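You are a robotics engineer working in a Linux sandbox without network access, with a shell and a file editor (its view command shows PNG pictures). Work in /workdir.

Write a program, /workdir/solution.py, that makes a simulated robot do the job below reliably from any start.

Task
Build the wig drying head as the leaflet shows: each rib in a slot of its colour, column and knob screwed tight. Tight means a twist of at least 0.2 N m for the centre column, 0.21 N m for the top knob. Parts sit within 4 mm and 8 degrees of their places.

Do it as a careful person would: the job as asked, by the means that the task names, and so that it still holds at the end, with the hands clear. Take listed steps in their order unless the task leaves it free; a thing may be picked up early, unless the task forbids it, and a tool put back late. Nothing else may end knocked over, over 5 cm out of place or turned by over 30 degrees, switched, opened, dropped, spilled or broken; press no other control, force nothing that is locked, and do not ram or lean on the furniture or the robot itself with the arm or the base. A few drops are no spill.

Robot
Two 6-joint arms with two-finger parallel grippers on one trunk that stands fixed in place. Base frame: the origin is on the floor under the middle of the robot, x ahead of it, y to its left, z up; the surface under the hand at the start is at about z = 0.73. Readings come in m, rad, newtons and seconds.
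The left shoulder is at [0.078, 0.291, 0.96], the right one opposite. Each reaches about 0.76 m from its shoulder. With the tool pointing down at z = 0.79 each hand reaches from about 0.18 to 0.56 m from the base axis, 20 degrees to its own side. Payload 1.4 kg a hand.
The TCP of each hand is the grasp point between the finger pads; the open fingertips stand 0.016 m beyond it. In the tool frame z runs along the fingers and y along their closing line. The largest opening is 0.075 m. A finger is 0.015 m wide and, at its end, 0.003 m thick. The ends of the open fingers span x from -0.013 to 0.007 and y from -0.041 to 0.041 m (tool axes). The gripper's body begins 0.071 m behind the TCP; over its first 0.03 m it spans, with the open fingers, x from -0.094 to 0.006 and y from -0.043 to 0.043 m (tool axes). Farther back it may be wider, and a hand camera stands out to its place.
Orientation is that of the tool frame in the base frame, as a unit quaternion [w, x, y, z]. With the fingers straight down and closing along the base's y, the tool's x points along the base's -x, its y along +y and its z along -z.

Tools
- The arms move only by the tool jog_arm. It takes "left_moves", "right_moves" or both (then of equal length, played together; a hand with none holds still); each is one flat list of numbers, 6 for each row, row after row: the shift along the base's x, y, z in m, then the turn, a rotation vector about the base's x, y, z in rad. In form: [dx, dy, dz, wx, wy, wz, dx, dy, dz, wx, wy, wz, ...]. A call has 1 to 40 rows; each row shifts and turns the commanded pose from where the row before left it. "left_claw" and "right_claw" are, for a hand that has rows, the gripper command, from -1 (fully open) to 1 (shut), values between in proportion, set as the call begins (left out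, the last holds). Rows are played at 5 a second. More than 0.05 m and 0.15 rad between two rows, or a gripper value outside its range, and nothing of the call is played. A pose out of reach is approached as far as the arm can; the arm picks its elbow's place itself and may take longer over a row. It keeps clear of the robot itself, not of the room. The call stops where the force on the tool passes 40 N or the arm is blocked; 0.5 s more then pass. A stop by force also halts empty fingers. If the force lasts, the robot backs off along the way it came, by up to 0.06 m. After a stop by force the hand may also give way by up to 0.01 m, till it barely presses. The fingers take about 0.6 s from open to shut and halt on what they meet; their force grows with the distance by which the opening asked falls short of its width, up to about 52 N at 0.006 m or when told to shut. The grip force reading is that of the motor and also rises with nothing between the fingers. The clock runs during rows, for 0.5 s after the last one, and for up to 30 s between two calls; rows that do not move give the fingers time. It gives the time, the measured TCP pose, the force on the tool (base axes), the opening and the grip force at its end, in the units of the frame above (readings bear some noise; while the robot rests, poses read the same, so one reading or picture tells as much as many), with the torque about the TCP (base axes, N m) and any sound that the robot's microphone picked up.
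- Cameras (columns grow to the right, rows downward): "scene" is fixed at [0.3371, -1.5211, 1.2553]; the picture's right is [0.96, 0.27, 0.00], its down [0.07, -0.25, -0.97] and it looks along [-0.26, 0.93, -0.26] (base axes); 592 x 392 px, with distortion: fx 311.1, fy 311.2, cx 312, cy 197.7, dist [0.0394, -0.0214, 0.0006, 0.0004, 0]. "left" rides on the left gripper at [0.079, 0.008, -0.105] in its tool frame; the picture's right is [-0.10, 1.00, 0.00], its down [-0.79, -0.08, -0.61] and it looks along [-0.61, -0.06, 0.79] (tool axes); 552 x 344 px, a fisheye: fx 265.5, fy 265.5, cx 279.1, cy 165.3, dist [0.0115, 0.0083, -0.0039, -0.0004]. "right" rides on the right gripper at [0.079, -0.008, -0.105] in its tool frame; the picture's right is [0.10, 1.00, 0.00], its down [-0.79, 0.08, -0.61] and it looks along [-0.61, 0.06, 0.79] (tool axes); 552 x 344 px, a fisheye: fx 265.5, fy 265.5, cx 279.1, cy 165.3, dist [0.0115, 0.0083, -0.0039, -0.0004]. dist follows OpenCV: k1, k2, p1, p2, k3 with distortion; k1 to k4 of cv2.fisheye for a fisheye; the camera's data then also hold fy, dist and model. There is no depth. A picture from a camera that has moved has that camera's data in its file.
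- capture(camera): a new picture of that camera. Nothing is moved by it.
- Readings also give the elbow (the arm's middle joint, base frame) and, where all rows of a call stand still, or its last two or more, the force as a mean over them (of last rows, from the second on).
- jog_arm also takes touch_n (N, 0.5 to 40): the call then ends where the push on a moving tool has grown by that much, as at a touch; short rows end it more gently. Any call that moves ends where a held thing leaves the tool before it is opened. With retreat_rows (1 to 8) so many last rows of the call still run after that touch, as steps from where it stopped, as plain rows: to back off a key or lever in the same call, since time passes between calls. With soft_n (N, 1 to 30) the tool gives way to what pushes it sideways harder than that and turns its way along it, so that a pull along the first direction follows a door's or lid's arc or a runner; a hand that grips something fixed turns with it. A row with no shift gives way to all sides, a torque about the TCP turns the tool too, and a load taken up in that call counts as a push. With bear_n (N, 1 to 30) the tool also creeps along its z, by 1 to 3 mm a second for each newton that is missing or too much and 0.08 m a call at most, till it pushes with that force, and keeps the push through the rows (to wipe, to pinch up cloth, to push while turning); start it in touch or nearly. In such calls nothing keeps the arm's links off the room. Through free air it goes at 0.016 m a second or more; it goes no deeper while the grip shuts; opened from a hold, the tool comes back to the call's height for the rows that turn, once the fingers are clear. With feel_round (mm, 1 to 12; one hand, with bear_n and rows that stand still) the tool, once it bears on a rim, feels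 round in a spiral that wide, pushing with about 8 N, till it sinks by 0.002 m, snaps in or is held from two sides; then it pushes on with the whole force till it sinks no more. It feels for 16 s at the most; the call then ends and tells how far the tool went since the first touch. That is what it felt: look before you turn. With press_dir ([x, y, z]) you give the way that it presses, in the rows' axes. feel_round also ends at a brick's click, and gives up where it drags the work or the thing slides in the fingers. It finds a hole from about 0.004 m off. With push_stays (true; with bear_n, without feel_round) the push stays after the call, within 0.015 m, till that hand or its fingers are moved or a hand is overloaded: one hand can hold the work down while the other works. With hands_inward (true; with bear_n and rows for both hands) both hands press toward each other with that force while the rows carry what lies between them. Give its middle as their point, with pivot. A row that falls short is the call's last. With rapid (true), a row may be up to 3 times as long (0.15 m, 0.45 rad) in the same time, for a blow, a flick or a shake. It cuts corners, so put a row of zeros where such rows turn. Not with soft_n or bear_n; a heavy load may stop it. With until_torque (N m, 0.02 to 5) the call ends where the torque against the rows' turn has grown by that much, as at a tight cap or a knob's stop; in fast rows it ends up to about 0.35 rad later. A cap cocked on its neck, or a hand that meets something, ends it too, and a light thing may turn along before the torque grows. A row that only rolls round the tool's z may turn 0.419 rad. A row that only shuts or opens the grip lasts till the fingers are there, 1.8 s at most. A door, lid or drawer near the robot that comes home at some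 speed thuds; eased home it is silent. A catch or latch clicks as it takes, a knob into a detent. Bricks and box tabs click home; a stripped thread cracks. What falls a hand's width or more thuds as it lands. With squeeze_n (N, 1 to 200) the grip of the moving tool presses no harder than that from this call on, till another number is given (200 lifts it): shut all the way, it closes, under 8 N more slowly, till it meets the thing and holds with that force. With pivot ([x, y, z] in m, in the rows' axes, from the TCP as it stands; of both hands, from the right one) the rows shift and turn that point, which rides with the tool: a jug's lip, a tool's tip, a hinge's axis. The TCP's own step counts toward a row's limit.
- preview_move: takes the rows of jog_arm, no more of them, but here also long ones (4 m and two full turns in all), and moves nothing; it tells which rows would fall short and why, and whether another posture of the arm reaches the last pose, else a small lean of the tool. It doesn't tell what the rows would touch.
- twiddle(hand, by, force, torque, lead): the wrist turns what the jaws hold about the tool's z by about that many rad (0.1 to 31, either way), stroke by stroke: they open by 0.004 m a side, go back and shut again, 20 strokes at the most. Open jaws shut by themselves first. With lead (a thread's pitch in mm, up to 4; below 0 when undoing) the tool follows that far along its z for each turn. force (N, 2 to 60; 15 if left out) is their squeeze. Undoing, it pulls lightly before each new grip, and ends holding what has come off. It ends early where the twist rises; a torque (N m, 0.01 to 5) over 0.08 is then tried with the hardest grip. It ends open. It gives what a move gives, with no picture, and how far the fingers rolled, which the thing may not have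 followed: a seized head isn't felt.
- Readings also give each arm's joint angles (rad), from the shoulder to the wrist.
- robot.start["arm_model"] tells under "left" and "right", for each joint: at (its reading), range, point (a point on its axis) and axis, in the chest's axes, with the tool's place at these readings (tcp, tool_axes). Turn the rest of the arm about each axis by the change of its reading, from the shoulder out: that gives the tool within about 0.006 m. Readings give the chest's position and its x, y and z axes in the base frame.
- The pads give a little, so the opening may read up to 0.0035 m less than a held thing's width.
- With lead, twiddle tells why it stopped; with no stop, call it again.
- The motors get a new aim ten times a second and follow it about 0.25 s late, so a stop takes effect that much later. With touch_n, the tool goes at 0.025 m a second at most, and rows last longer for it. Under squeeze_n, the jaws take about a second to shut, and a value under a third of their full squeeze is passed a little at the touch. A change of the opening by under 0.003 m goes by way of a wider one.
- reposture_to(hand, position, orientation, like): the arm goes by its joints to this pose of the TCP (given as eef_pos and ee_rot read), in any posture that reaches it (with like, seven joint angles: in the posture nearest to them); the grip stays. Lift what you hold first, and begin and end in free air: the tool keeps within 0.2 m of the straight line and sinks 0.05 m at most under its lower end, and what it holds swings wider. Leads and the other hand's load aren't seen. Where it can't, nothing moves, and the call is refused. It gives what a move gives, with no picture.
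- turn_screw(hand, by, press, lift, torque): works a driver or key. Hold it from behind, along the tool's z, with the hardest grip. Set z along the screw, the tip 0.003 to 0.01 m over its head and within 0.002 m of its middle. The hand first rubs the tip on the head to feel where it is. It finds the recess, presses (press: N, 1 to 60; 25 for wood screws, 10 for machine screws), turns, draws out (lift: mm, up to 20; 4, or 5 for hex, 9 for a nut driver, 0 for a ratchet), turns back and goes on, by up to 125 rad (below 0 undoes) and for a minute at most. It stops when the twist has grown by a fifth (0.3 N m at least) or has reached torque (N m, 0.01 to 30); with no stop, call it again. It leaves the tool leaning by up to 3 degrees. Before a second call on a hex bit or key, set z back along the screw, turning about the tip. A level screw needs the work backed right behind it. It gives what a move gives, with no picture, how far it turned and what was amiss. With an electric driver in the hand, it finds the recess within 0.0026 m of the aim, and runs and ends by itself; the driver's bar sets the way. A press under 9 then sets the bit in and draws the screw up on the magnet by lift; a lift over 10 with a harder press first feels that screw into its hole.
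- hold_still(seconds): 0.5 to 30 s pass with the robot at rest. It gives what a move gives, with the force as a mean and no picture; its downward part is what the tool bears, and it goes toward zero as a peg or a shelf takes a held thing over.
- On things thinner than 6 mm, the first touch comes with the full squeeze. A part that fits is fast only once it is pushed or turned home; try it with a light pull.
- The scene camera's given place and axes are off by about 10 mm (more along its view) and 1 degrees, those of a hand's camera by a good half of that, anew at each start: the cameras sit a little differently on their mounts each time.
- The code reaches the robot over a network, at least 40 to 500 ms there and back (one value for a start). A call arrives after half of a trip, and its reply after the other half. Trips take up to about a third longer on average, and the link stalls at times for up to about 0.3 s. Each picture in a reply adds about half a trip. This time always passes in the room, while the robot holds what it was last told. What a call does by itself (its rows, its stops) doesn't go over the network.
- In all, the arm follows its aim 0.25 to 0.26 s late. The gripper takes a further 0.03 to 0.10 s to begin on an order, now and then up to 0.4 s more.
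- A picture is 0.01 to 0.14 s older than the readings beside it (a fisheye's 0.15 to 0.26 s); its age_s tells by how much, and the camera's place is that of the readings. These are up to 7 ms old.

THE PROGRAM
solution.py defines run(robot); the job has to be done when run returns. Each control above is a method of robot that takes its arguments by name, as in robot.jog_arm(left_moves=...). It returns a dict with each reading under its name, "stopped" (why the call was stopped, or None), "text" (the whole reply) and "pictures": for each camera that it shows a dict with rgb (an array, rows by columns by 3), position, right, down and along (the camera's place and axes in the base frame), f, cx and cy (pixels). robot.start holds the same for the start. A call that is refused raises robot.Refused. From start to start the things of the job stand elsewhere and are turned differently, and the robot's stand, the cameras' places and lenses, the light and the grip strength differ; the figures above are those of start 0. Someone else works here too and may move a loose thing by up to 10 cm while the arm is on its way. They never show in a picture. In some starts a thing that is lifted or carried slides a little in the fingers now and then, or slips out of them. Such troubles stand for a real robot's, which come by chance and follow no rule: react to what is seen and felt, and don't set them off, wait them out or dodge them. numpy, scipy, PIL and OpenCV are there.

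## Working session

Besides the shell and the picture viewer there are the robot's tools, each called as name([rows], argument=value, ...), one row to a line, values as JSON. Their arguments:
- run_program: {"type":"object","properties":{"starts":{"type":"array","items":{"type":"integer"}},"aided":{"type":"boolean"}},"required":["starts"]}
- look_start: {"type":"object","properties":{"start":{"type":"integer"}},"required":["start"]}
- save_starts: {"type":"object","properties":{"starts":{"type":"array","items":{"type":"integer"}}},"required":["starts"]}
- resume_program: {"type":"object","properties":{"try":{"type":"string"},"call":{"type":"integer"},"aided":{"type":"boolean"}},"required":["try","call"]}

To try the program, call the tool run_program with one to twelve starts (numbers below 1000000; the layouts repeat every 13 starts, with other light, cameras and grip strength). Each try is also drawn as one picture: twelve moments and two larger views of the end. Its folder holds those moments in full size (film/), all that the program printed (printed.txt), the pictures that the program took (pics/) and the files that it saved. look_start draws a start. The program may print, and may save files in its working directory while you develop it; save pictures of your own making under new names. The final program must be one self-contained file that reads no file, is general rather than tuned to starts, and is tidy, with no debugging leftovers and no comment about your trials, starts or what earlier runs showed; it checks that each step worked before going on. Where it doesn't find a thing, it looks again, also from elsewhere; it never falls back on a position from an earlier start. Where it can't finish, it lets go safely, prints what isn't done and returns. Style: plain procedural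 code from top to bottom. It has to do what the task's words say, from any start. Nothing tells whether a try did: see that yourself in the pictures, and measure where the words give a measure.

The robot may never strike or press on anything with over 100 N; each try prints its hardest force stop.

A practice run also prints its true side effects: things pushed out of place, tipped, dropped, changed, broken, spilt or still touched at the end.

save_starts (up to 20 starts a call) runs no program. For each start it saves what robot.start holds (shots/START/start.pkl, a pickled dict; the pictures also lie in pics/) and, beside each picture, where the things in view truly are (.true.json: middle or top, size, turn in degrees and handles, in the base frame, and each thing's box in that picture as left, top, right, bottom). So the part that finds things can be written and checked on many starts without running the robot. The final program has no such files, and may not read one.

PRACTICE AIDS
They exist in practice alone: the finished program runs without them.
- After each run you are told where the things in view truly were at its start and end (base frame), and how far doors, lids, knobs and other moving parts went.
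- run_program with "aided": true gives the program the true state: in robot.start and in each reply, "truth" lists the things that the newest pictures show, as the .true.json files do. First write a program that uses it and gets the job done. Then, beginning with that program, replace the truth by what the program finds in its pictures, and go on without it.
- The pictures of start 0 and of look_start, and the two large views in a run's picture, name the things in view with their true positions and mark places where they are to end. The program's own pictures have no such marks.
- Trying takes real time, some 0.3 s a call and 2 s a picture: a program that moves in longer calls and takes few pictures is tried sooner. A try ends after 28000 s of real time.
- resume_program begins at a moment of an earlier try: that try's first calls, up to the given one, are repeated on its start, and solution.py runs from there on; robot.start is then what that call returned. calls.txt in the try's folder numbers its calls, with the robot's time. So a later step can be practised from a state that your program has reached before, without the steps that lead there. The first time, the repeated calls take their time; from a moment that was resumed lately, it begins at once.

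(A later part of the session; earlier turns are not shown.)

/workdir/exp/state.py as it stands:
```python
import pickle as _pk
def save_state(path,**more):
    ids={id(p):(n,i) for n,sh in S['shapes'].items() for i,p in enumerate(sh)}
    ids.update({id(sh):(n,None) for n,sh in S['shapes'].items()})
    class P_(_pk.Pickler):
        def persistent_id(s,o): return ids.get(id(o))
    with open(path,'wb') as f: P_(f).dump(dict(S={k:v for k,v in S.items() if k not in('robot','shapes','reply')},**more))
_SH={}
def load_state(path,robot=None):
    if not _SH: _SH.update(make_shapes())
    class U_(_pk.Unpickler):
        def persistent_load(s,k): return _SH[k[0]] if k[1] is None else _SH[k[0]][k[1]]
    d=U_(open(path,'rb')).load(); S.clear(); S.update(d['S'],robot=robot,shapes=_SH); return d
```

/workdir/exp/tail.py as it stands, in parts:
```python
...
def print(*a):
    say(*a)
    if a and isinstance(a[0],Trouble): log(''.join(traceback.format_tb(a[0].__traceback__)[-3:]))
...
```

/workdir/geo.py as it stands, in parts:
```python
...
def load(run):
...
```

```bash
cd /workdir; cat > g3.py <<'E'
exec(open('dev.py').read())
np.set_printoptions(precision=0)
data=pickle.load(open('/tmp/g1.pkl','rb'))
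for key in [(k,'left') for k in ('100','102','103','104','105','106')]:
    R=[r for r in data[key] if r['lead'].any()]; s=key[0]
    for k in range(0,len(R),14):
        c=R[k:k+14]; o=np.median([r['J']@(r['aim']-r['q']-r['lead']) for r in c],0)*1e3
        s+=' | %d:%s'%(c[0]['n'],' '.join('%d'%round(v) for v in o))
    print(s)
E
python3 g3.py; grep -h "out of reach" runs/031_start104/log.txt | grep jog_arm | head -2 | cut -c1-520; grep jog_arm runs/031_start102/log.txt | grep -v "op [0-9.]* *$" | sed 's/.*op [0-9.]*//; s/[-0-9.]\+/N/g' | sort | uniq -c | sort -rn | head -5 | cut -c1-250
```

```text
100 | 2:1 0 2 0 -5 1 | 64:2 0 0 -3 0 1 | 179:3 7 -2 -2 -2 0 | 256:2 5 -2 -3 -2 0 | 346:5 4 -3 -2 -2 0 | 420:6 3 -4 -4 -2 -2 | 507:6 2 -2 -2 -3 -1 | 589:5 2 -2 -2 -3 1 | 669:5 3 -1 1 -2 0
102 | 2:0 -1 0 -3 -2 -3 | 70:1 -1 0 -3 -4 0 | 219:3 -3 1 -7 -3 -7 | 312:3 -3 -1 -15 5 1 | 396:3 -3 -3 -12 10 2 | 478:4 -4 -5 -11 9 0 | 556:4 -6 -6 -13 10 1 | 638:3 -8 -6 -13 11 1 | 720:1 -8 -5 -13 14 1 | 801:0 -7 -6 -10 16 9
103 | 3:1 0 1 -1 -3 -1 | 60:0 0 0 -3 -1 0 | 214:1 0 -1 -3 -8 1 | 316:-1 0 -1 -2 -1 1 | 393:0 -1 -1 1 -2 0 | 485:-1 0 -1 1 0 -1 | 591:-2 4 2 -8 7 -12 | 663:1 3 2 -2 13 -15
104 | 2:0 0 1 -3 -4 -1 | 62:2 0 0 -5 -2 0 | 184:8 5 -1 -4 -1 4 | 275:8 5 0 -7 1 4 | 413:8 5 1 -7 2 5 | 539:7 6 2 -7 -1 5 | 672:7 5 3 0 -2 3
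105 | 2:0 0 1 -1 -2 1 | 67:2 -1 2 -3 1 3 | 202:3 -1 2 -5 0 5 | 295:3 -2 1 0 -1 5 | 370:3 -3 1 -1 1 7 | 454:5 -3 2 -2 1 7 | 536:5 -4 2 -4 -4 6 | 627:5 -3 3 -5 -5 5
106 | 3:2 0 2 -2 -1 -3 | 67:3 1 1 2 4 -6 | 182:2 2 2 3 -4 0 | 293:2 2 2 11 0 1 | 389:2 2 3 0 -9 -3 | 467:2 1 3 0 6 -6 | 552:2 1 1 -3 9 -8 | 645:2 2 0 -1 3 -6 | 738:1 2 -2 2 -1 -7
 161  385     jog_arm l 10 [320.5  35.3 916.1] F [ 0.2  0.5 -0.1] op 46.1   left hand out of reach, approached as far as the arm can: row 1 (row 1: the arm can't take that pose from this posture; short by 0.0 m and 0.052 rad) | left joints allow a turn about the tool's z of: [0.349, -3.665]
 171  412     jog_arm l 10 [321.9  35.3 918.9] F [ 0.5 -0.1  0.6] op 46.2   left hand out of reach, approached as far as the arm can: row 1 (row 1: the arm can't take that pose from this posture; short by 0.0 m and 0.052 rad) | left joints allow a turn about the tool's z of: [0.349, -3.665]
    436    left joints allow a turn about the tool's z of: [N, N]
    110    right joints allow a turn about the tool's z of: [N, N]
     11  Tz N g N  left joints allow a turn about the tool's z of: [N, N]
      1    left hand out of reach, approached as far as the arm can: row N (row N: the arm would meet the robot's body; short by N m and N rad) | left joints allow a turn about the tool's z of: [N, N]
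```

```bash
cd /workdir; f(){ awk -v a=$2 -v b=$3 '$1>=a && $1<=b' runs/$1/log.txt | grep jog_arm | sed -E 's/jog_arm //; s/ +/ /g; s/left joints allow a turn about the tool.s z of://; s/left hand out of reach, approached as far as the arm can/OOR/; s/the arm can.t take that pose from this posture/cant/; s/\[ /[/g' | cut -c1-150; }; f 028_start9 208 212; echo; f 031_start104 157 172; echo; f 031_start104 197 201
```

```text
 208 461 l 33 [317.1 50.5 917.4] F [1.8 -3.9 0.3] op 24.5 Tz 0.29 g 18  [0.349, -3.84]
 209 466 l 17 [317. 47.7 914.9] F [4.1 -4. 0.9] op 46.2  [2.443, -1.571]
 210 470 l 13 [315.8 44.1 916.4] F [1.2 -1.6 0.3] op 24.1 Tz 0.36 g 24  [1.745, -2.443]
 211 472 l 9 [316.3 44. 916. ] F [-0.9 0.3 0. ] op 47.2 OOR: row 1 (row 1: cant; short by 0.0 m and 0.052 rad) |  [1.745, -2.443]
 212 473 l 2 [316.3 44. 916. ] F [-1.3 -0.3 -0.3] op 47.2 Tz 0.01 g 0  [1.745, -2.443]

 157 368 l 16 [321.8 33.5 917.4] F [5.3 -4.1 0.5] op 47.2  [4.189, 0.0]
 158 373 l 19 [318.4 33.8 916.9] F [3.2 -3.5 0.4] op 24.2 Tz 0.07 g 20  [0.349, -3.84]
 159 378 l 16 [321.4 31.2 916.6] F [1.9 -0.9 0.3] op 47.3  [4.189, 0.0]
 160 384 l 19 [320.1 35.1 916.5] F [3.4 -4.1 1.3] op 24.4 Tz 0.42 g 20  [0.349, -3.84]
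 161 385 l 10 [320.5 35.3 916.1] F [0.2 0.5 -0.1] op 46.1 OOR: row 1 (row 1: cant; short by 0.0 m and 0.052 rad) |  [0.349, -3.665]
 162 386 l 2 [320.5 35.2 916.1] F [-0.6 -0.1 0.7] op 46.1 Tz -0.01 g 0  [0.349, -3.665]
 163 388 l 3 [316.1 37.1 955.7] F [-0.3 1.9 -1.5] op 46.1  [0.349, -3.665]
 165 399 l 30 [312.9 35.2 954.4] F [-0.8 0.9 1.4] op 46.1  [4.189, 0.0]
 167 401 l 3 [316.1 35.6 918.3] F [0.1 -0.4 1.7] op 46.1  [4.189, 0.0]
 169 404 l 3 [318.1 35.6 918.4] F [-4. 2.1 -1.8] op 46.1  [4.189, 0.0]
 170 410 l 19 [321.3 34.8 919.3] F [5.5 -4.1 2.5] op 24.5 Tz 0.34 g 20  [0.349, -3.84]
 171 412 l 10 [321.9 35.3 918.9] F [0.5 -0.1 0.6] op 46.2 OOR: row 1 (row 1: cant; short by 0.0 m and 0.052 rad) |  [0.349, -3.665]
 172 413 l 2 [321.9 35.3 918.9] F [0.5 -0.1 0.1] op 46.2 Tz -0.02 g 0  [0.349, -3.665]

 197 482 l 3 [315.1 28.3 917.1] F [1.2 -3.3 1.8] op 46.3  [4.189, 0.0]
 199 485 l 3 [318. 27.2 916.6] F [-5.5 4.2 -2.1] op 46.3  [4.189, 0.0]
 200 491 l 19 [320.2 33.2 918.6] F [3.9 -3.3 2.1] op 24.5 Tz 0.36 g 21  [0.349, -3.84]
 201 494 l 10 [314.5 29.3 915.9] F [4.8 -4.6 0.9] op 47.1  [2.443, -1.745]
```

```bash
cd /workdir; wc -l src/*.py; cat src/a_base.py; cat src/d_motion.py
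```

```text
  390 src/a_base.py
  343 src/b_vision.py
  196 src/c_find.py
  323 src/d_motion.py
   95 src/e_search.py
  597 src/f_handle.py
   61 src/g_run.py
 2005 total
"""Builds the wig drying head: dish, sleeve, hub, column, eight ribs, crown and knob.

Every hand-camera picture is matched against outline models of the parts and the fingers. One
Kalman filter keeps the poses of the parts, the way they sit in the fingers and the errors of
the arms and camera mounts. Moves are planned in joint space around all that the filter knows.
"""
from collections import namedtuple
from contextlib import contextmanager, suppress
from functools import lru_cache

import cv2
import numpy as np
from numpy.linalg import inv, norm
from scipy.linalg import block_diag
from scipy.spatial import ConvexHull, cKDTree
from scipy.spatial.transform import Rotation

MM = 1e-3
HANDS = ("left", "right")
OTHER = {"left": "right", "right": "left"}
UP = np.array([0., 0., 1.])
TABLE = 0.73
OPEN = 0.075

S = {}  # the state of the run; wake() fills it


# ---------------------------------------------------------------- poses

def unit(v):
    return v / (norm(v, axis=-1, keepdims=True) + 1e-12)


def rot(v):
    return cv2.Rodrigues(np.array(v, float))[0]


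def cross(a, b):
    return a[..., [1, 2, 0]] * b[..., [2, 0, 1]] - a[..., [2, 0, 1]] * b[..., [1, 2, 0]]


def frame(p=(0, 0, 0), R=np.eye(3)):
    T = np.eye(4)
    T[:3, :3], T[:3, 3] = R, p
    return T


def level(x=0, y=0, z=0, yaw=0):
    """A level frame, turned by yaw degrees."""
    return frame([x, y, z], rot(UP * np.radians(yaw)))


def yaw_of(T):
    return np.degrees(np.arctan2(T[1, 0], T[0, 0]))


def pointing(p, heading, pitch):
    """A tool pose: fingers down, then pitched up by so many degrees toward the heading."""
    return level(*p, heading) @ frame(R=rot([0, -np.radians(pitch), 0]) @ np.diag([-1., 1, -1]))


def put(T, P):
    """Points P under one pose or under a stack of poses."""
    if T.ndim == 2:
        return np.asarray(P) @ T[:3, :3].T + T[:3, 3]
    return np.asarray(P) @ T[:, :3, :3].transpose(0, 2, 1) + T[:, None, :3, 3]


def shifted(T, step):
    T = T.copy()
    T[..., :3, 3] += step
    return T


def turned(T, turn, about):
    R = rot(turn)
    return frame(about - R @ about, R) @ T


def gap(A, B):
    """Shift and rotation vector, in base axes, that lead from pose A to pose B."""
    R = B[..., :3, :3] @ np.swapaxes(A[..., :3, :3], -1, -2)
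    return np.concatenate([B[..., :3, 3] - A[..., :3, 3], Rotation.from_matrix(R).as_rotvec()], -1)


def nearest_rotation(M):
    u, _, v = np.linalg.svd(M)
    return u @ v


# ---------------------------------------------------------------- shapes (sizes in mm)
# A shape is a list of pieces. A piece may have edges to be matched in pictures (point, direction,
# normals and widths of the two faces that meet there) and a solid that hides things and is avoided.

def line(a, b, n1, n2, w1=.01, w2=.01):
    a, b = np.array(a, float), np.array(b, float)
    n = max(1, round(norm(b - a) / .003))
    return np.c_[a + (b - a) * ((np.arange(n) + .5) / n)[:, None],
                 np.tile(np.r_[unit(b - a), n1, n2, w1, w2], (n, 1))]


def marks(colour, lines):
    """Lines that always show: (from, to, direction that leads away from the colour)."""
    edges = [line(np.multiply(a, MM), np.multiply(b, MM), n, n) for a, b, n in lines]
    return dict(colour=colour, edges=np.vstack(edges), walls=[])


def hull(points):
    P = np.array(points) * MM
    middle = (P.min(0) + P.max(0)) / 2
    return dict(planes=np.unique(ConvexHull(P).equations.round(6), axis=0), corners=P, middle=middle,
                radius=norm(P - middle, axis=1).max() * 1.03)


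def solid(colour, profile, half=None, mute=()):
    """A counter-clockwise (x, z) profile, spun round z or, with half, drawn out along y.

    Corners (spun) or sides (drawn out) listed in mute are not looked for in pictures."""
    o = np.array(profile, float)
    low = o.min(0) - 40
    grid = np.ones((np.ptp(o, axis=0) * 4 + 321).astype(int)[::-1], np.uint8)
    cv2.fillPoly(grid, [np.round((o - low) * 4).astype(np.int32)], 0)
    if half is None:
        ring = np.arange(16) * np.pi / 8
        piece = hull([(x * np.cos(a), x * np.sin(a), z) for x, z in o for a in ring])
        piece["planes"][:, 3] -= .02 * o[:, 0].max() * MM
    else:
        piece = hull([(x, y, z) for x, z in o for y in (-half, half)])
    o = o * MM
    side = np.roll(o, -1, 0) - o
    length, out = norm(side, axis=1), unit(side)[:, ::-1] * [1, -1]
    edges, walls = [np.zeros((0, 14))], []
    for i in set(range(len(o))) - set(mute):
        corner = out[i - 1, 0] * out[i, 1] - out[i - 1, 1] * out[i, 0]
        if half is None:
            n = int(np.clip(o[i, 0] * 2500, 16, 110))
            c, s = np.cos(np.arange(n) * 2 * np.pi / n), np.sin(np.arange(n) * 2 * np.pi / n)
            p, n1, n2 = (np.c_[v[0] * c, v[0] * s, np.full(n, v[1])] for v in (o[i], out[i - 1], out[i]))
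            if o[i, 0] > 0 and corner > .05:
                edges.append(np.c_[p, -s, c, 0 * c, n1, n2, np.tile(length[[i - 1, i]], (n, 1))])
            if out[i, 0] > .95:
                walls.append((o[i], o[i] + side[i]))
        else:
            p, step, n1, n2 = (np.array([v[0], 0, v[1]]) for v in (o[i], side[i], out[i - 1], out[i]))
            y = np.array([0, half * MM, 0])
            edges += [line(p + s * y, p + step + s * y, n2, [0, s, 0], 2 * half * MM) for s in (-1, 1)]
            if corner > .7:
                edges.append(line(p - y, p + y, n1, n2, length[i - 1], length[i]))
    piece.update(colour=colour, edges=np.vstack(edges), walls=walls, half=half, low=low * MM,
                 grid=cv2.distanceTransform(grid, cv2.DIST_L2, 5) * MM / 4)
    return piece


def distance(piece, P):
    """How far points, given in the piece's own axes, lie outside its solid."""
    across = np.hypot(P[..., 0], P[..., 1]) if piece["half"] is None else P[..., 0]
    at = (np.stack([across, P[..., 2]], -1) - piece["low"]) * 4 / MM
    cell = np.clip(at, 0, np.array(piece["grid"].shape[::-1]) - 1)
    i = (cell + .5).astype(int)
    d = piece["grid"][i[..., 1], i[..., 0]] + norm(at - cell, axis=-1) * MM / 4
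    if piece["half"] is None:
        return d
    return np.hypot(d, np.maximum(np.abs(P[..., 1]) - piece["half"] * MM, 0))


def stud(base, top):
    return solid("any", [(0, base), (4, base), (4, top - 1.2), (3, top), (0, top)], mute=(1, 3))


SLOT_COLOURS = ["yellow", "purple", "pink", "purple"] * 2  # every 45 degrees from the hub's x
BULGE = {"yellow": -10, "purple": 0, "pink": 10}
RIB_PROFILE = np.array([  # x, z and the share of the bulge that adds to x
    (-11.3, 0, 0), (11.3, 0, 0), (13, 1.8, 0), (13, 11.8, 0), (19.5, 11.8, 0), (19.7, 15.5, 0), (20.6, 21, .83),
    (27.9, 30, .96), (32.3, 39.7, 1), (34.4, 49.8, 1), (34.7, 59.6, .96), (33.3, 70.1, .95), (29.6, 81.7, .88),
    (23.9, 91.5, .82), (15.8, 100.8, .71), (6.8, 107.9, .6), (-3, 113.3, .46), (-13.2, 117.7, .22), (-23, 121, 0),
    (-24, 129, 0), (-31.8, 129, 0), (-31.8, 111.7, 0), (-28.8, 106.7, 0), (-20, 103.1, .2), (-10, 98.8, .43),
    (-.9, 93.8, .62), (7, 87.2, .72), (13.5, 78, .85), (17.5, 67.9, .92), (19, 57.4, .97), (17.9, 47.1, 1),
    (13.6, 37.2, .96), (7.2, 30.7, .75), (-4, 22.2, .12), (-9.6, 21.3, 0), (-18.2, 16.2, 0), (-18.2, 11.8, 0),
    (-13, 11.8, 0), (-13, 1.8, 0)])
RIB_SPANS = [(9, 30), (11, 28), (13, 26), (15, 24), (17, 23), (19, 22)]  # pairs of corners across the band
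SLOT_RADIUS = .0491


def rib_profile(colour):
    profile = RIB_PROFILE[:, :2] + np.outer(RIB_PROFILE[:, 2], [BULGE[colour], 0])
    profile[6:8, 0] = profile[6:8, 0].clip(min=19)  # the shoulder stands out beyond a narrow band
    return profile


def make_shapes():
    hub = [solid("white", [(0, 0), (71, 0), (71, 12), (17.8, 12), (17.8, 25.7), (0, 25.7)], mute=(1,))]
    for k, colour in enumerate(SLOT_COLOURS):
        R = level(yaw=45 * k)[:3, :3]
        strips = [l for s in (-1, 1) for l in (((38, 9 * s, 12), (62, 9 * s, 12), (0, s, 0)),
                                               ((38, 4 * s, 12), (38, 9 * s, 12), (-1, 0, 0)),
                                               ((62, 4 * s, 12), (62, 9 * s, 12), (1, 0, 0)))]
        hub.append(marks(colour, [[R @ v for v in l] for l in strips]))
    shapes = {
        "foot": [solid("black", [(0, 0), (71.9, 0), (71.9, 9.7), (50, 15.8), (0, 15.8)], mute=(3,)),
                 solid("any", [(0, 16), (8.3, 16), (8.3, 98.3), (0, 98.3)], mute=range(4)), stud(98, 112)],
        "post": [solid("any", [(-4.5, 16), (4.5, 16), (4.5, 98.3), (-4.5, 98.3)], 7, mute=(0,))],
        "dish": [solid("teal", [(8.8, 0), (70, 0), (79.7, 16), (77.5, 16), (68, 3), (16.5, 3), (16.5, 17.7),
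                                (8.8, 17.7)], mute=(0, 3, 5))],
        "sleeve": [solid("white", [(8.8, 0), (16, 0), (16, 40), (8.8, 40)], mute=(0,))],
        "hub": hub,
        "column": [solid("black", [(0, 0), (12.35, 0), (12.35, 103.8), (0, 103.8)]), stud(104, 122)],
        "crown": [solid("white", [(4.4, 7), (31, 7), (31, 0), (33.8, 0), (33.8, 7.6), (29, 12.8), (4.4, 12.8)],
                        mute=(0, 2))],
        "knob": [solid("teal", [(0, 0), (15, 0), (15, 18), (0, 18)])],
        "holder": [solid("wood", [(-45, 0), (45, 0), (45, 17.7), (-45, 17.7)], 89.8)]}
    for colour in BULGE:
        shapes[colour] = [solid(colour, rib_profile(colour), 2.5)]
    return shapes


@lru_cache(None)
def gripper_shape(opening):
    """Finger edges as the hand's own camera sees them, then the solids of the gripper."""
    lines = []
    solids = [hull([(x, y, z) for x in (-94, 10) for y in (-48, 48) for z in (-160, -72)])]
    for s, outer in ((1, [(6.9, 24.2, -46.1), (8.7, 6.2, -9.2), (9.6, 1.6, 13.3)]),
                     (-1, [(9.8, 19.3, -45), (8.9, 6.6, -12.4), (8.7, 1.9, 15.2)])):
        def side(points):
            return np.array(points, float) * [1, s, 1] + [0, s * opening / MM / 2, 0]
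        o, i = side(outer + [(7, 0, 16)]), side([(-3.6, 0, 16), (-19, 0, -2.7), (-38, 0, -33)])
        lines += [(o[0], o[1], [0, s, 0]), (o[1], o[2], [0, s, 0]), (o[2], o[3], [0, 0, 1])]
        if opening > .04:
            lines += [(i[0], i[1], [0, -s, 0]), (i[1], i[2], [0, -s, 0])]
        waist = [(9.5, 0, -12), (9.5, 8, -12), (-26, 0, -12), (-20, 8, -12)]
        solids += [hull(side(waist + [(x, y, 16.5) for x in (-4.5, 9.5) for y in (0, 2.5)])),
                   hull(side(waist + [(9, 0, -72), (9, 27, -45), (9, 28, -72), (-64, 0, -72), (-45, 20, -45),
                                      (-64, 20, -72)])),
                   hull(side([(x, y, z) for x in (-64, 9) for y in (-25 if s > 0 else 0, 28) for z in (-85, -65)]))]
    return [marks("black", lines)], solids


# ---------------------------------------------------------------- arms

JOINTS = [0, 1, 3, 4, 5, 6]  # the readings that belong to real joints
SLACK = np.array([5, 13, 12, 9, 7, 7]) * 1e-3  # rad by which friction holds a joint back
SPRING = np.array([80, 80, 80, 20, 10, 10])  # N m a rad


def chain(hand, Q):
    """For rows of joint angles: the tool poses, and the place and direction of each joint's axis."""
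    arm = S["arm"][hand]
    T = np.tile(arm["chest"], (len(Q), 1, 1))
    points, axes = [], []
    for k, (axis, point) in enumerate(zip(arm["axes"], arm["points"])):
        points.append(T[:, :3, :3] @ point + T[:, :3, 3])
        axes.append(T[:, :3, :3] @ axis)
        angle = (Q[:, k] - arm["zero"][k])[:, None, None]
        T = T @ (np.eye(4) + np.sin(angle) * arm["screws"][k] + (1 - np.cos(angle)) * arm["squares"][k])
    return T @ arm["flange"], np.stack(points, 1), np.stack(axes, 1)


def jacobian(T, points, axes):
    return np.concatenate([cross(axes, T[:, None, :3, 3] - points), axes], 2).transpose(0, 2, 1)


def tool_poses(hand, Q):
    """Where the tool truly is when the joints read Q."""
    return chain(hand, np.atleast_2d(Q) + S["arm"][hand]["bias"])[0] @ S["tool"][hand]["place"]


def joints_for(hand, poses):
    """Readings that bring the tool to true poses, and the room (rad) left to the joints' ends."""
    arm = S["arm"][hand]
    goal = np.reshape(poses, (-1, 4, 4)) @ inv(S["tool"][hand]["place"])
    wrist = put(goal, [[-.043, 0, -.18]])[:, 0] - arm["base"]
    bearing = np.arctan2(wrist[:, 1], wrist[:, 0])
    back = goal[:, :3, 0] - goal[:, :3, 2]
    roll = np.arctan2(-back[:, 1], -back[:, 0]) - bearing
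    Q = np.tile([0, .4, 1.8, .6, 1.57, 0], (len(goal), 1))
    Q[:, 0], Q[:, 5] = -bearing, np.clip((roll + np.pi) % (2 * np.pi) - np.pi, -2, 2)
    weight = np.array([1, 1, 1, .25, .25, .25])
    error = np.ones(len(goal))
    for _ in range(30):
        busy = error > 2e-5
        if not busy.any():
            break
        T, points, axes = chain(hand, Q[busy])
        miss = gap(T, goal[busy]) * weight
        J = jacobian(T, points, axes) * weight[:, None]
        step = (J.transpose(0, 2, 1) @ np.linalg.solve(J @ J.transpose(0, 2, 1) + 5e-5 * np.eye(6), miss[..., None]))[..., 0]
        step /= np.maximum(1, np.abs(step).max(1, keepdims=True) / .4)
        Q[busy] = np.clip(Q[busy] + step, arm["low"] - .1, arm["high"] + .1)
        error[busy] = norm(miss, axis=1)
    Q -= arm["bias"]
    room = np.minimum(Q - arm["low"], arm["high"] - Q)
    room[:, 2] = np.minimum(room[:, 2], Q[:, 2] - .5)  # an arm near full stretch has no room either
    return Q, np.where(error < 2e-4, room.min(1), -1)


# ---------------------------------------------------------------- the filter
# A node has a place in its parent's axes and six numbers of the filter's state: a shift and a turn
# in its own axes. The root of each hand is its arm, whose six numbers are errors of the readings.

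def doubt(node, shift, turn, add=False):
    """Sets, or adds to, how unsure a node's place is (mm and degrees, in its own axes)."""
    at = node["at"]
    if not add:
        S["P"][at, :] = S["P"][:, at] = 0
    S["P"][at, at] += np.diag(np.r_[np.ones(3) * shift * MM, np.radians(np.ones(3) * turn)] ** 2)


def new_node(parent, place, shift=0, turn=0, **more):
    n = len(S["P"])
    S["P"], S["x"] = np.pad(S["P"], (0, 6)), np.zeros(n + 6)
    node = dict(parent=parent, place=place, at=slice(n, n + 6), **more)
    S["nodes"].append(node)
    doubt(node, shift, turn)
    return node


def attach(node, parent, place, shift, turn, play=None):
    """Gives a node a new parent; play is how far it may be found to have moved there later."""
    node.update(parent=parent, place=place, play=play or ([5, 5, 0], [0, 0, 3]))
    doubt(node, shift, turn)


def arm_state(arm):
    q = arm["q"] + arm["bias"] + S["x"][arm["at"]]
    if not np.array_equal(q, arm.get("solved")):
        T, points, axes = (v[0] for v in chain(arm["hand"], q[None]))
        arm.update(solved=q, state=(T, np.c_[cross(points, axes), axes].T))
    return arm["state"]


def pose(node):
    if "bias" in node:
        return arm_state(node)[0]
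    x = S["x"][node["at"]]
    T = node["place"] @ frame(x[:3], rot(x[3:])) if x.any() else node["place"]
< truncated lines 344-415 >
...index=True)[1]]


@lru_cache(None)
def gripper_skin(opening_mm, fine):
    spacings = np.array([20] + [4, 10, 16] * 2) * MM * (1 if fine else 2)
    return np.vstack([skin(piece["corners"], spacing)
                      for piece, spacing in zip(gripper_shape(opening_mm * MM)[1], spacings)])


def load_of(hand, skip=()):
    """The outline points of what a hand holds, in its tool axes."""
    tool = S["tool"][hand]
    held = [t for t in S["things"] if rides_on(t, tool) and not any(t is s for s in skip)]
    return np.vstack([np.zeros((0, 3))] + [put(inv(pose(tool)) @ pose(t), piece["edges"][::3, :3])
                                           for t in held for piece in t["shape"]])


def body(hand, Q, opening, load, fine=False):
    """Spheres (centres for each row of Q, radii) that cover an arm: upper arm, forearm, hand and load."""
    T, joints, _ = chain(hand, np.atleast_2d(Q) + S["arm"][hand]["bias"])
    T = T @ S["tool"][hand]["place"]
    links = [joints[:, 0] - UP * .03, joints[:, 0] + UP * .02]
    links += [joints[:, k] + (joints[:, k + 1] - joints[:, k]) * share
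              for k, n in ((1, 7), (2, 7), (3, 2), (4, 1)) for share in np.arange(n) / n]
    camera = [(0, 0, -.16), (.04, 0, -.14), (.081, .008 if hand == "left" else -.008, -.11)]
    points = np.vstack([camera, gripper_skin(round(opening / MM), fine), load])
    radii = np.r_[[.045] * 2, [.04] * 7, [.048] * 7, [.038] * 3, .03, .03, .024, np.zeros(len(points) - 3)]
    return np.concatenate([np.stack(links, 1), put(T, points)], 1), radii


def gaps_to_things(centres, radii, things):
    gaps = np.full(centres.shape[:2], .06)
    flat = centres.reshape(-1, 3)
    low = np.flatnonzero(flat[:, 2] < TABLE + .31)
    for thing in things:
        T = pose(thing)
        k = low[np.abs(flat[low, 0] - T[0, 3]) < .18]
        k = k[np.abs(flat[k, 1] - T[1, 3]) < .18]
        P = put(inv(T), flat[k])
        for piece in (p for p in thing["shape"] if "grid" in p):
            margin = .035 + radii[k % len(radii), None]
            near = ((P > piece["corners"].min(0) - margin) & (P < piece["corners"].max(0) + margin)).all(1)
            gaps.flat[k[near]] = np.minimum(gaps.flat[k[near]], distance(piece, P[near]) - radii[k[near] % len(radii)])
    return gaps.min(1)


def gaps_to_robot(hand, centres, radii, rival, rival_load):
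    """Gaps to the trunk, the arm's own upper part and the other arm at the readings in rival."""
    ahead, own = centres[:, 19:], radii[19:]
    plate = norm(np.maximum(np.abs(ahead - [0, 0, .83]) - [.165, .43, .027], 0), axis=-1) - own
    gaps = [plate.min(1), (np.hypot(centres[..., 0], centres[..., 1]) - radii - .05).min(1)]
    gaps += [(norm(ahead[:, :60] - centres[:, k:k + 1], axis=-1) - own[:60] - radii[k]).min(1) for k in (0, 1, 3, 5)]
    if rival is not None:
        other = OTHER[hand]
        points, sizes = body(other, rival, S["arm"][other]["opening"], rival_load)
        radii = radii.copy()
        radii[16:19] = sizes[16:19] = .052  # the robot keeps well away from its wrists
        tree = cKDTree(points[:, 22:].reshape(-1, 3))
        gaps.append((tree.query(centres, distance_upper_bound=.14)[0] - radii - .02).min(1))
        gaps += [(norm(centres - centre, axis=-1) - size - radii - .02).min(1)
                 for centre, size in zip(points[:, 9:22].reshape(-1, 3), np.tile(sizes[9:22], len(points)))]
    return np.min(gaps, 0)


def outward(poses):
    """How far out over the table hands at these poses reach; up to 1, they stay out of its unseen back part."""
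    P = put(poses, [(0, 0, 0), (-.094, 0, -.072), (-.04, 0, -.2), (.1, 0, -.11)])
    return np.hypot(P[..., 0] + .1 - .5 * (P[..., 2] - .82).clip(0, .2), P[..., 1] * .7).max(1) / .66


def clearance(hand, Q, opening=None, load=None, skip=(), rival=None, fine=False):
    """For each row of Q, the gaps to the table, to the things that are not skipped and to the robot."""
    opening = S["arm"][hand]["opening"] if opening is None else opening
    centres, radii = body(hand, Q, opening, load_of(hand) if load is None else load, fine)
    things = [t for t in S["things"] if not any(rides_on(t, s) for s in [*skip, *S["tool"].values()])]
    return np.c_[(centres[:, 2:, 2] - radii[2:]).min(1) - TABLE, gaps_to_things(centres, radii, things),
                 gaps_to_robot(hand, centres, radii, rival, load_of(OTHER[hand], skip))]


# ---------------------------------------------------------------- moving

def note(reply):
    """Takes in a reply's readings. The tool's pose reads finer than the joints do, so both are used."""
    S["reply"] = reply
    for hand, arm in S["arm"].items():
        q = np.array(reply[hand + "_joint angles"])[JOINTS]
        T, points, axes = chain(hand, q[None])
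        weight = np.array([8, 8, 8, .7, .7, .7])
        J = jacobian(T, points, axes)[0] * weight[:, None]
        q += np.linalg.solve(J.T @ J + np.eye(6), J.T @ (gap(T[0], told_pose(reply, hand)) * weight))
        change = np.abs(q - arm["q"]).max()
        if change > .002:
            doubt(S["tool"][hand], min(.4 + 4 * change, 1.5), min(.06 + .6 * change, .25), add=True)
            if S["held"][hand] is not None:
                doubt(S["held"][hand], .15, .15, add=True)
        arm.update(q=q, opening=round(reply[hand + "_opening"], 4))


def rows_between(hand, aims, speed):
    """Rows for jog_arm that follow straight lines in joint space."""
    fine = np.vstack([np.linspace(a, b, 25) for a, b in zip(aims, aims[1:])])
    T = chain(hand, fine)[0]
    steps = gap(T[:-1], T[1:])
    length = np.maximum(norm(steps[:, :3], axis=1) / .048, norm(steps[:, 3:], axis=1) / .145)
    time = np.r_[0, np.cumsum(length / speed + 1e-9)]
    ticks = np.linspace(0, time[-1], int(time[-1]) + 2)
    T = chain(hand, np.array([np.interp(ticks, time, q) for q in fine.T]).T)[0]
    return gap(T[:-1], T[1:])


def let_rest(hand):
    """Notes that the robot has set the hand's command to where the hand is."""
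    arm = S["arm"][hand]
    arm.update(aim=arm["q"], goal=arm["q"], lead=np.zeros(6))


def play(hand, rows, opening=None, **options):
    if opening is not None:
        options[hand + "_claw"] = float(np.clip(1 - 2 * opening / OPEN, -1, 1))
    for first in range(0, len(rows), 40):
        reply = S["robot"].jog_arm(**{hand + "_moves": rows[first:first + 40].ravel().tolist()}, **options)
        note(reply)
        if reply["stopped"] or hand + " hand out of reach" in reply["text"]:
            let_rest(hand)
            raise Trouble(f"the {hand} hand was stopped: {reply['stopped'] or 'out of reach'}")


def drive(hand, Q, speed=1, opening=None, push=(0, 0, 0), halts=False, wait=0, **options):
    """Leads the joints through the readings Q, aiming ahead by their slack and by what a push (N) bends them.

    With halts, the hand stands still for a moment at each; it stands still for wait rows at first."""
    arm = S["arm"][hand]
    rows, aims, last, lead = [np.zeros((wait, 6))], [arm["aim"]], arm["q"], arm["lead"]
    for k, (q, force) in enumerate(zip(Q, np.broadcast_to(push, (len(Q), 3)))):
        lead, before = np.where(np.abs(q - last) > .001, np.sign(q - last) * SLACK, lead), lead
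        ahead = lead + arm["trim"] + force @ jacobian(*chain(hand, q[None]))[0, :3] / SPRING
        aims += [aims[-1] + lead - before + (q - last) * .1, q + ahead]
        last = q
        if halts or k == len(Q) - 1:
            rows += [rows_between(hand, aims, speed), np.zeros((int(halts), 6))]
            aims = aims[-1:]
    arm.update(aim=aims[-1], goal=last, lead=lead)
    play(hand, np.vstack(rows), opening, **options, **{"rapid": True} if speed > 1 else {})


def reachable(hand, poses):
    Q, room = joints_for(hand, poses)
    if room.min() < 0:
        raise Trouble(f"out of the {hand} arm's reach")
    return Q


def glide(hand, poses, speed=.4, **options):
    """Leads the tool along straight lines through true poses."""
    way, last = [], pose(S["tool"][hand])
    for T in poses:
        step = gap(last, T)
        n = int(max(norm(step[:3]) / .025, norm(step[3:]) / .15)) + 1
        way += [frame(last[:3, 3] + step[:3] * s, rot(step[3:] * s) @ last[:3, :3]) for s in np.arange(1, n + 1) / n]
        last = T
    drive(hand, reachable(hand, way), speed, **options)


def back_off(hand, length=.035):
    """Draws the tool back along its fingers, as far as the arm reaches."""
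    Q, room = joints_for(hand, [pose(S["tool"][hand]) @ level(z=-length * share) for share in (.25, .5, .75, 1)])
    if room[0] > 0:
        drive(hand, Q[np.minimum.accumulate(room) > 0], .4)


def nudge(hand, goal):
    """Makes up for what the last move left to do; a joint that went too far is helped by its slack."""
    arm = S["arm"][hand]
    left = arm["goal"] - arm["q"]
    arm["trim"] = np.clip(arm["trim"] + np.where(left * arm["lead"] > 0, .8, .1) * left, -.03, .03)
    drive(hand, reachable(hand, goal))


def set_fingers(hand, opening):
    play(hand, np.zeros((1, 6)), opening)


def find_way(hand, goal, opening):
    """Readings to pass through on a clear way to the goal, found by growing a tree from either end."""
    arm, dice = S["arm"][hand], S["dice"]
    load, rival = load_of(hand), S["arm"][OTHER[hand]]["q"]
    lever = np.array([.45, .45, .35, .2, .15, .1])  # about how far a joint moves the hand
    ends = np.array([arm["q"], goal])

    def gaps(Q):
        return clearance(hand, Q, max(opening, arm["opening"]), load, rival=rival) + [0, 0, .012]

    def advance(a, b):
        """The readings on the line from a to b, as far as it is clear."""
        line = np.linspace(a, b, int(norm((b - a) * lever) / .015) + 2)
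        for first in range(0, len(line), 8):
            Q = line[first:first + 8]
            apart = np.maximum(norm((Q[:, None] - ends) * lever, axis=-1)[..., None] - near, 0)
            clear = (gaps(Q) >= np.minimum(margin, (at_ends - .003 + .25 * apart).min(1))).all(1)
            clear &= outward(tool_poses(hand, Q)) < bound
            if not clear.all():
                return line[:max(first + np.argmin(clear) - 1, 1)]
        return line

    def grow(tree, target):
        way = min(tree, key=lambda w: norm((w[-1] - target) * lever))
        tree.append(way + [advance(way[-1], target)[-1]])
        return tree[-1]

    def straighten(way):
        for k in range(len(way) - 1, 0, -1):
            if k == 1 or np.array_equal(advance(way[0], way[k])[-1], way[k]):
                return [way[k]] + straighten(way[k:])
        return []

    at_ends, bound = gaps(ends), max(outward(tool_poses(hand, ends)).max() + .03, 1)
    raised, room = joints_for(hand, [shifted(T, UP * up) for up in (.06, .12, .18) for T in tool_poses(hand, ends)])
    trees = [[[q]] for q in ends]
    for turn in range(-1, 400):
        margin, near = (.022, .04) if turn < 60 else (.014, .1)
        side = turn % 2
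        target = ends[side] + (ends[1 - side] - ends[side]) * dice.uniform(0, .6) + dice.normal(0, .07, 6) / lever
        if turn < 6:
            target = raised[turn] if turn >= 0 and room[turn] > .04 else ends[side]
        way = grow(trees[side], np.clip(target, np.minimum(arm["low"] + .04, ends.min(0)),
                                        np.maximum(arm["high"] - .04, ends.max(0))))
        back = grow(trees[1 - side], way[-1])
        if np.array_equal(back[-1], way[-1]):
            way = way + back[-2::-1]
            return straighten(way[::-1] if side else way)
    raise Trouble(f"no clear way for the {hand} hand")


def untangle():
    """Parts the two hands by a small step, in the first direction that the robot allows."""
    steps = unit(S["dice"].normal(size=(60, 3))) * .03
    moves = []
    for hand in HANDS:
        arm, rival = S["arm"][hand], S["arm"][OTHER[hand]]["q"]
        now = clearance(hand, arm["q"], rival=rival)[0]
        if now[2] > min(.03, clearance(hand, arm["q"])[0, 2] - MM):
            return
        Q, room = joints_for(hand, [shifted(pose(S["tool"][hand]), step) for step in steps])
        for q, gaps in zip(Q[room > .02], clearance(hand, Q, rival=rival)[room > .02]):
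            if (gaps > np.minimum(now, [.01, .01, 1])).all():
                moves.append((gaps[2] - now[2] - .02 * (S["held"][hand] is not None), hand, q))
    for _, hand, q in sorted(moves, key=lambda move: -move[0])[:30:2]:
        with suppress(Trouble):
            return drive(hand, [q], .4)


def travel(hand, goal, opening=None, shoo=True):
    """Moves to the readings by a clear way; with shoo, the other hand is sent to its rest if it bars the way."""
    arm = S["arm"][hand]
    arm["trim"] = arm["trim"] * .6
    for attempt in range(3):
        try:
            way = find_way(hand, goal, arm["opening"] if opening is None else opening)
            return drive(hand, way, opening=opening, halts=True)
        except Trouble:
            if attempt == 1 + shoo:
                raise
        untangle()
        if shoo and attempt == 0:
            rest(OTHER[hand])


def rest(hand):
    side = 1 if hand == "left" else -1
    travel(hand, reachable(hand, pointing([.3, .32 * side, 1.04], 0, 10))[0], shoo=False)


def travel_to_any(hand, goals, opening=None, shoo=True):
    """Moves to the first of the goals to which there is a way."""
    for goal in goals[:4]:
        try:
            return travel(hand, goal, opening, shoo)
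        except Trouble as trouble:
            print(trouble)
    raise Trouble(f"no place for the {hand} hand to go to")


def make_room(hand, Q):
    """Sends the other hand to its rest if it is near any of these readings of the hand."""
    if clearance(hand, Q, rival=S["arm"][OTHER[hand]]["q"])[:, 2].min() < min(.035, clearance(hand, Q)[:, 2].min()):
        rest(OTHER[hand])


def viewpoints(hand, focus, nearest, farthest, rival=(), lowest=TABLE):
    """Clear readings from which the hand's camera looks at the focus past the fingers."""
    arm, dice = S["arm"][hand], S["dice"]
    bearing = np.degrees(np.arctan2(*(focus - arm["base"])[1::-1]))
    others = np.vstack([S["arm"][OTHER[hand]]["q"], *rival])
    found = np.zeros((0, 6))
    for attempt in range(12):
        poses = np.array([pointing([0, 0, 0], bearing + heading, pitch) @ level(yaw=roll)
                          for heading, pitch, roll in dice.uniform([-120, -20, -25], [120, 80, 25], (400, 3))])
        sight = unit(dice.uniform([-.42, -.15, 1], [-.1, .15, 1], (400, 3))) * dice.uniform(nearest, farthest + .012 * attempt, (400, 1))
        poses[:, :3, 3] = focus - np.einsum("nij,nj->ni", poses[:, :3, :3], sight + S["camera"][hand]["place"][:3, 3])
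        poses = poses[(poses[:, 2, 3] > lowest) & (outward(poses) < 1)]
        Q, room = joints_for(hand, poses)
        Q = Q[room > .08]
        if len(Q):
            found = np.vstack([found, Q[(clearance(hand, Q, OPEN, rival=others) > [.03, .025, .025]).all(1)]])
        if len(found) > 40 - 3 * attempt:
            break
    return found[np.argsort(np.abs(found - arm["q"]).max(1))][:40]
```

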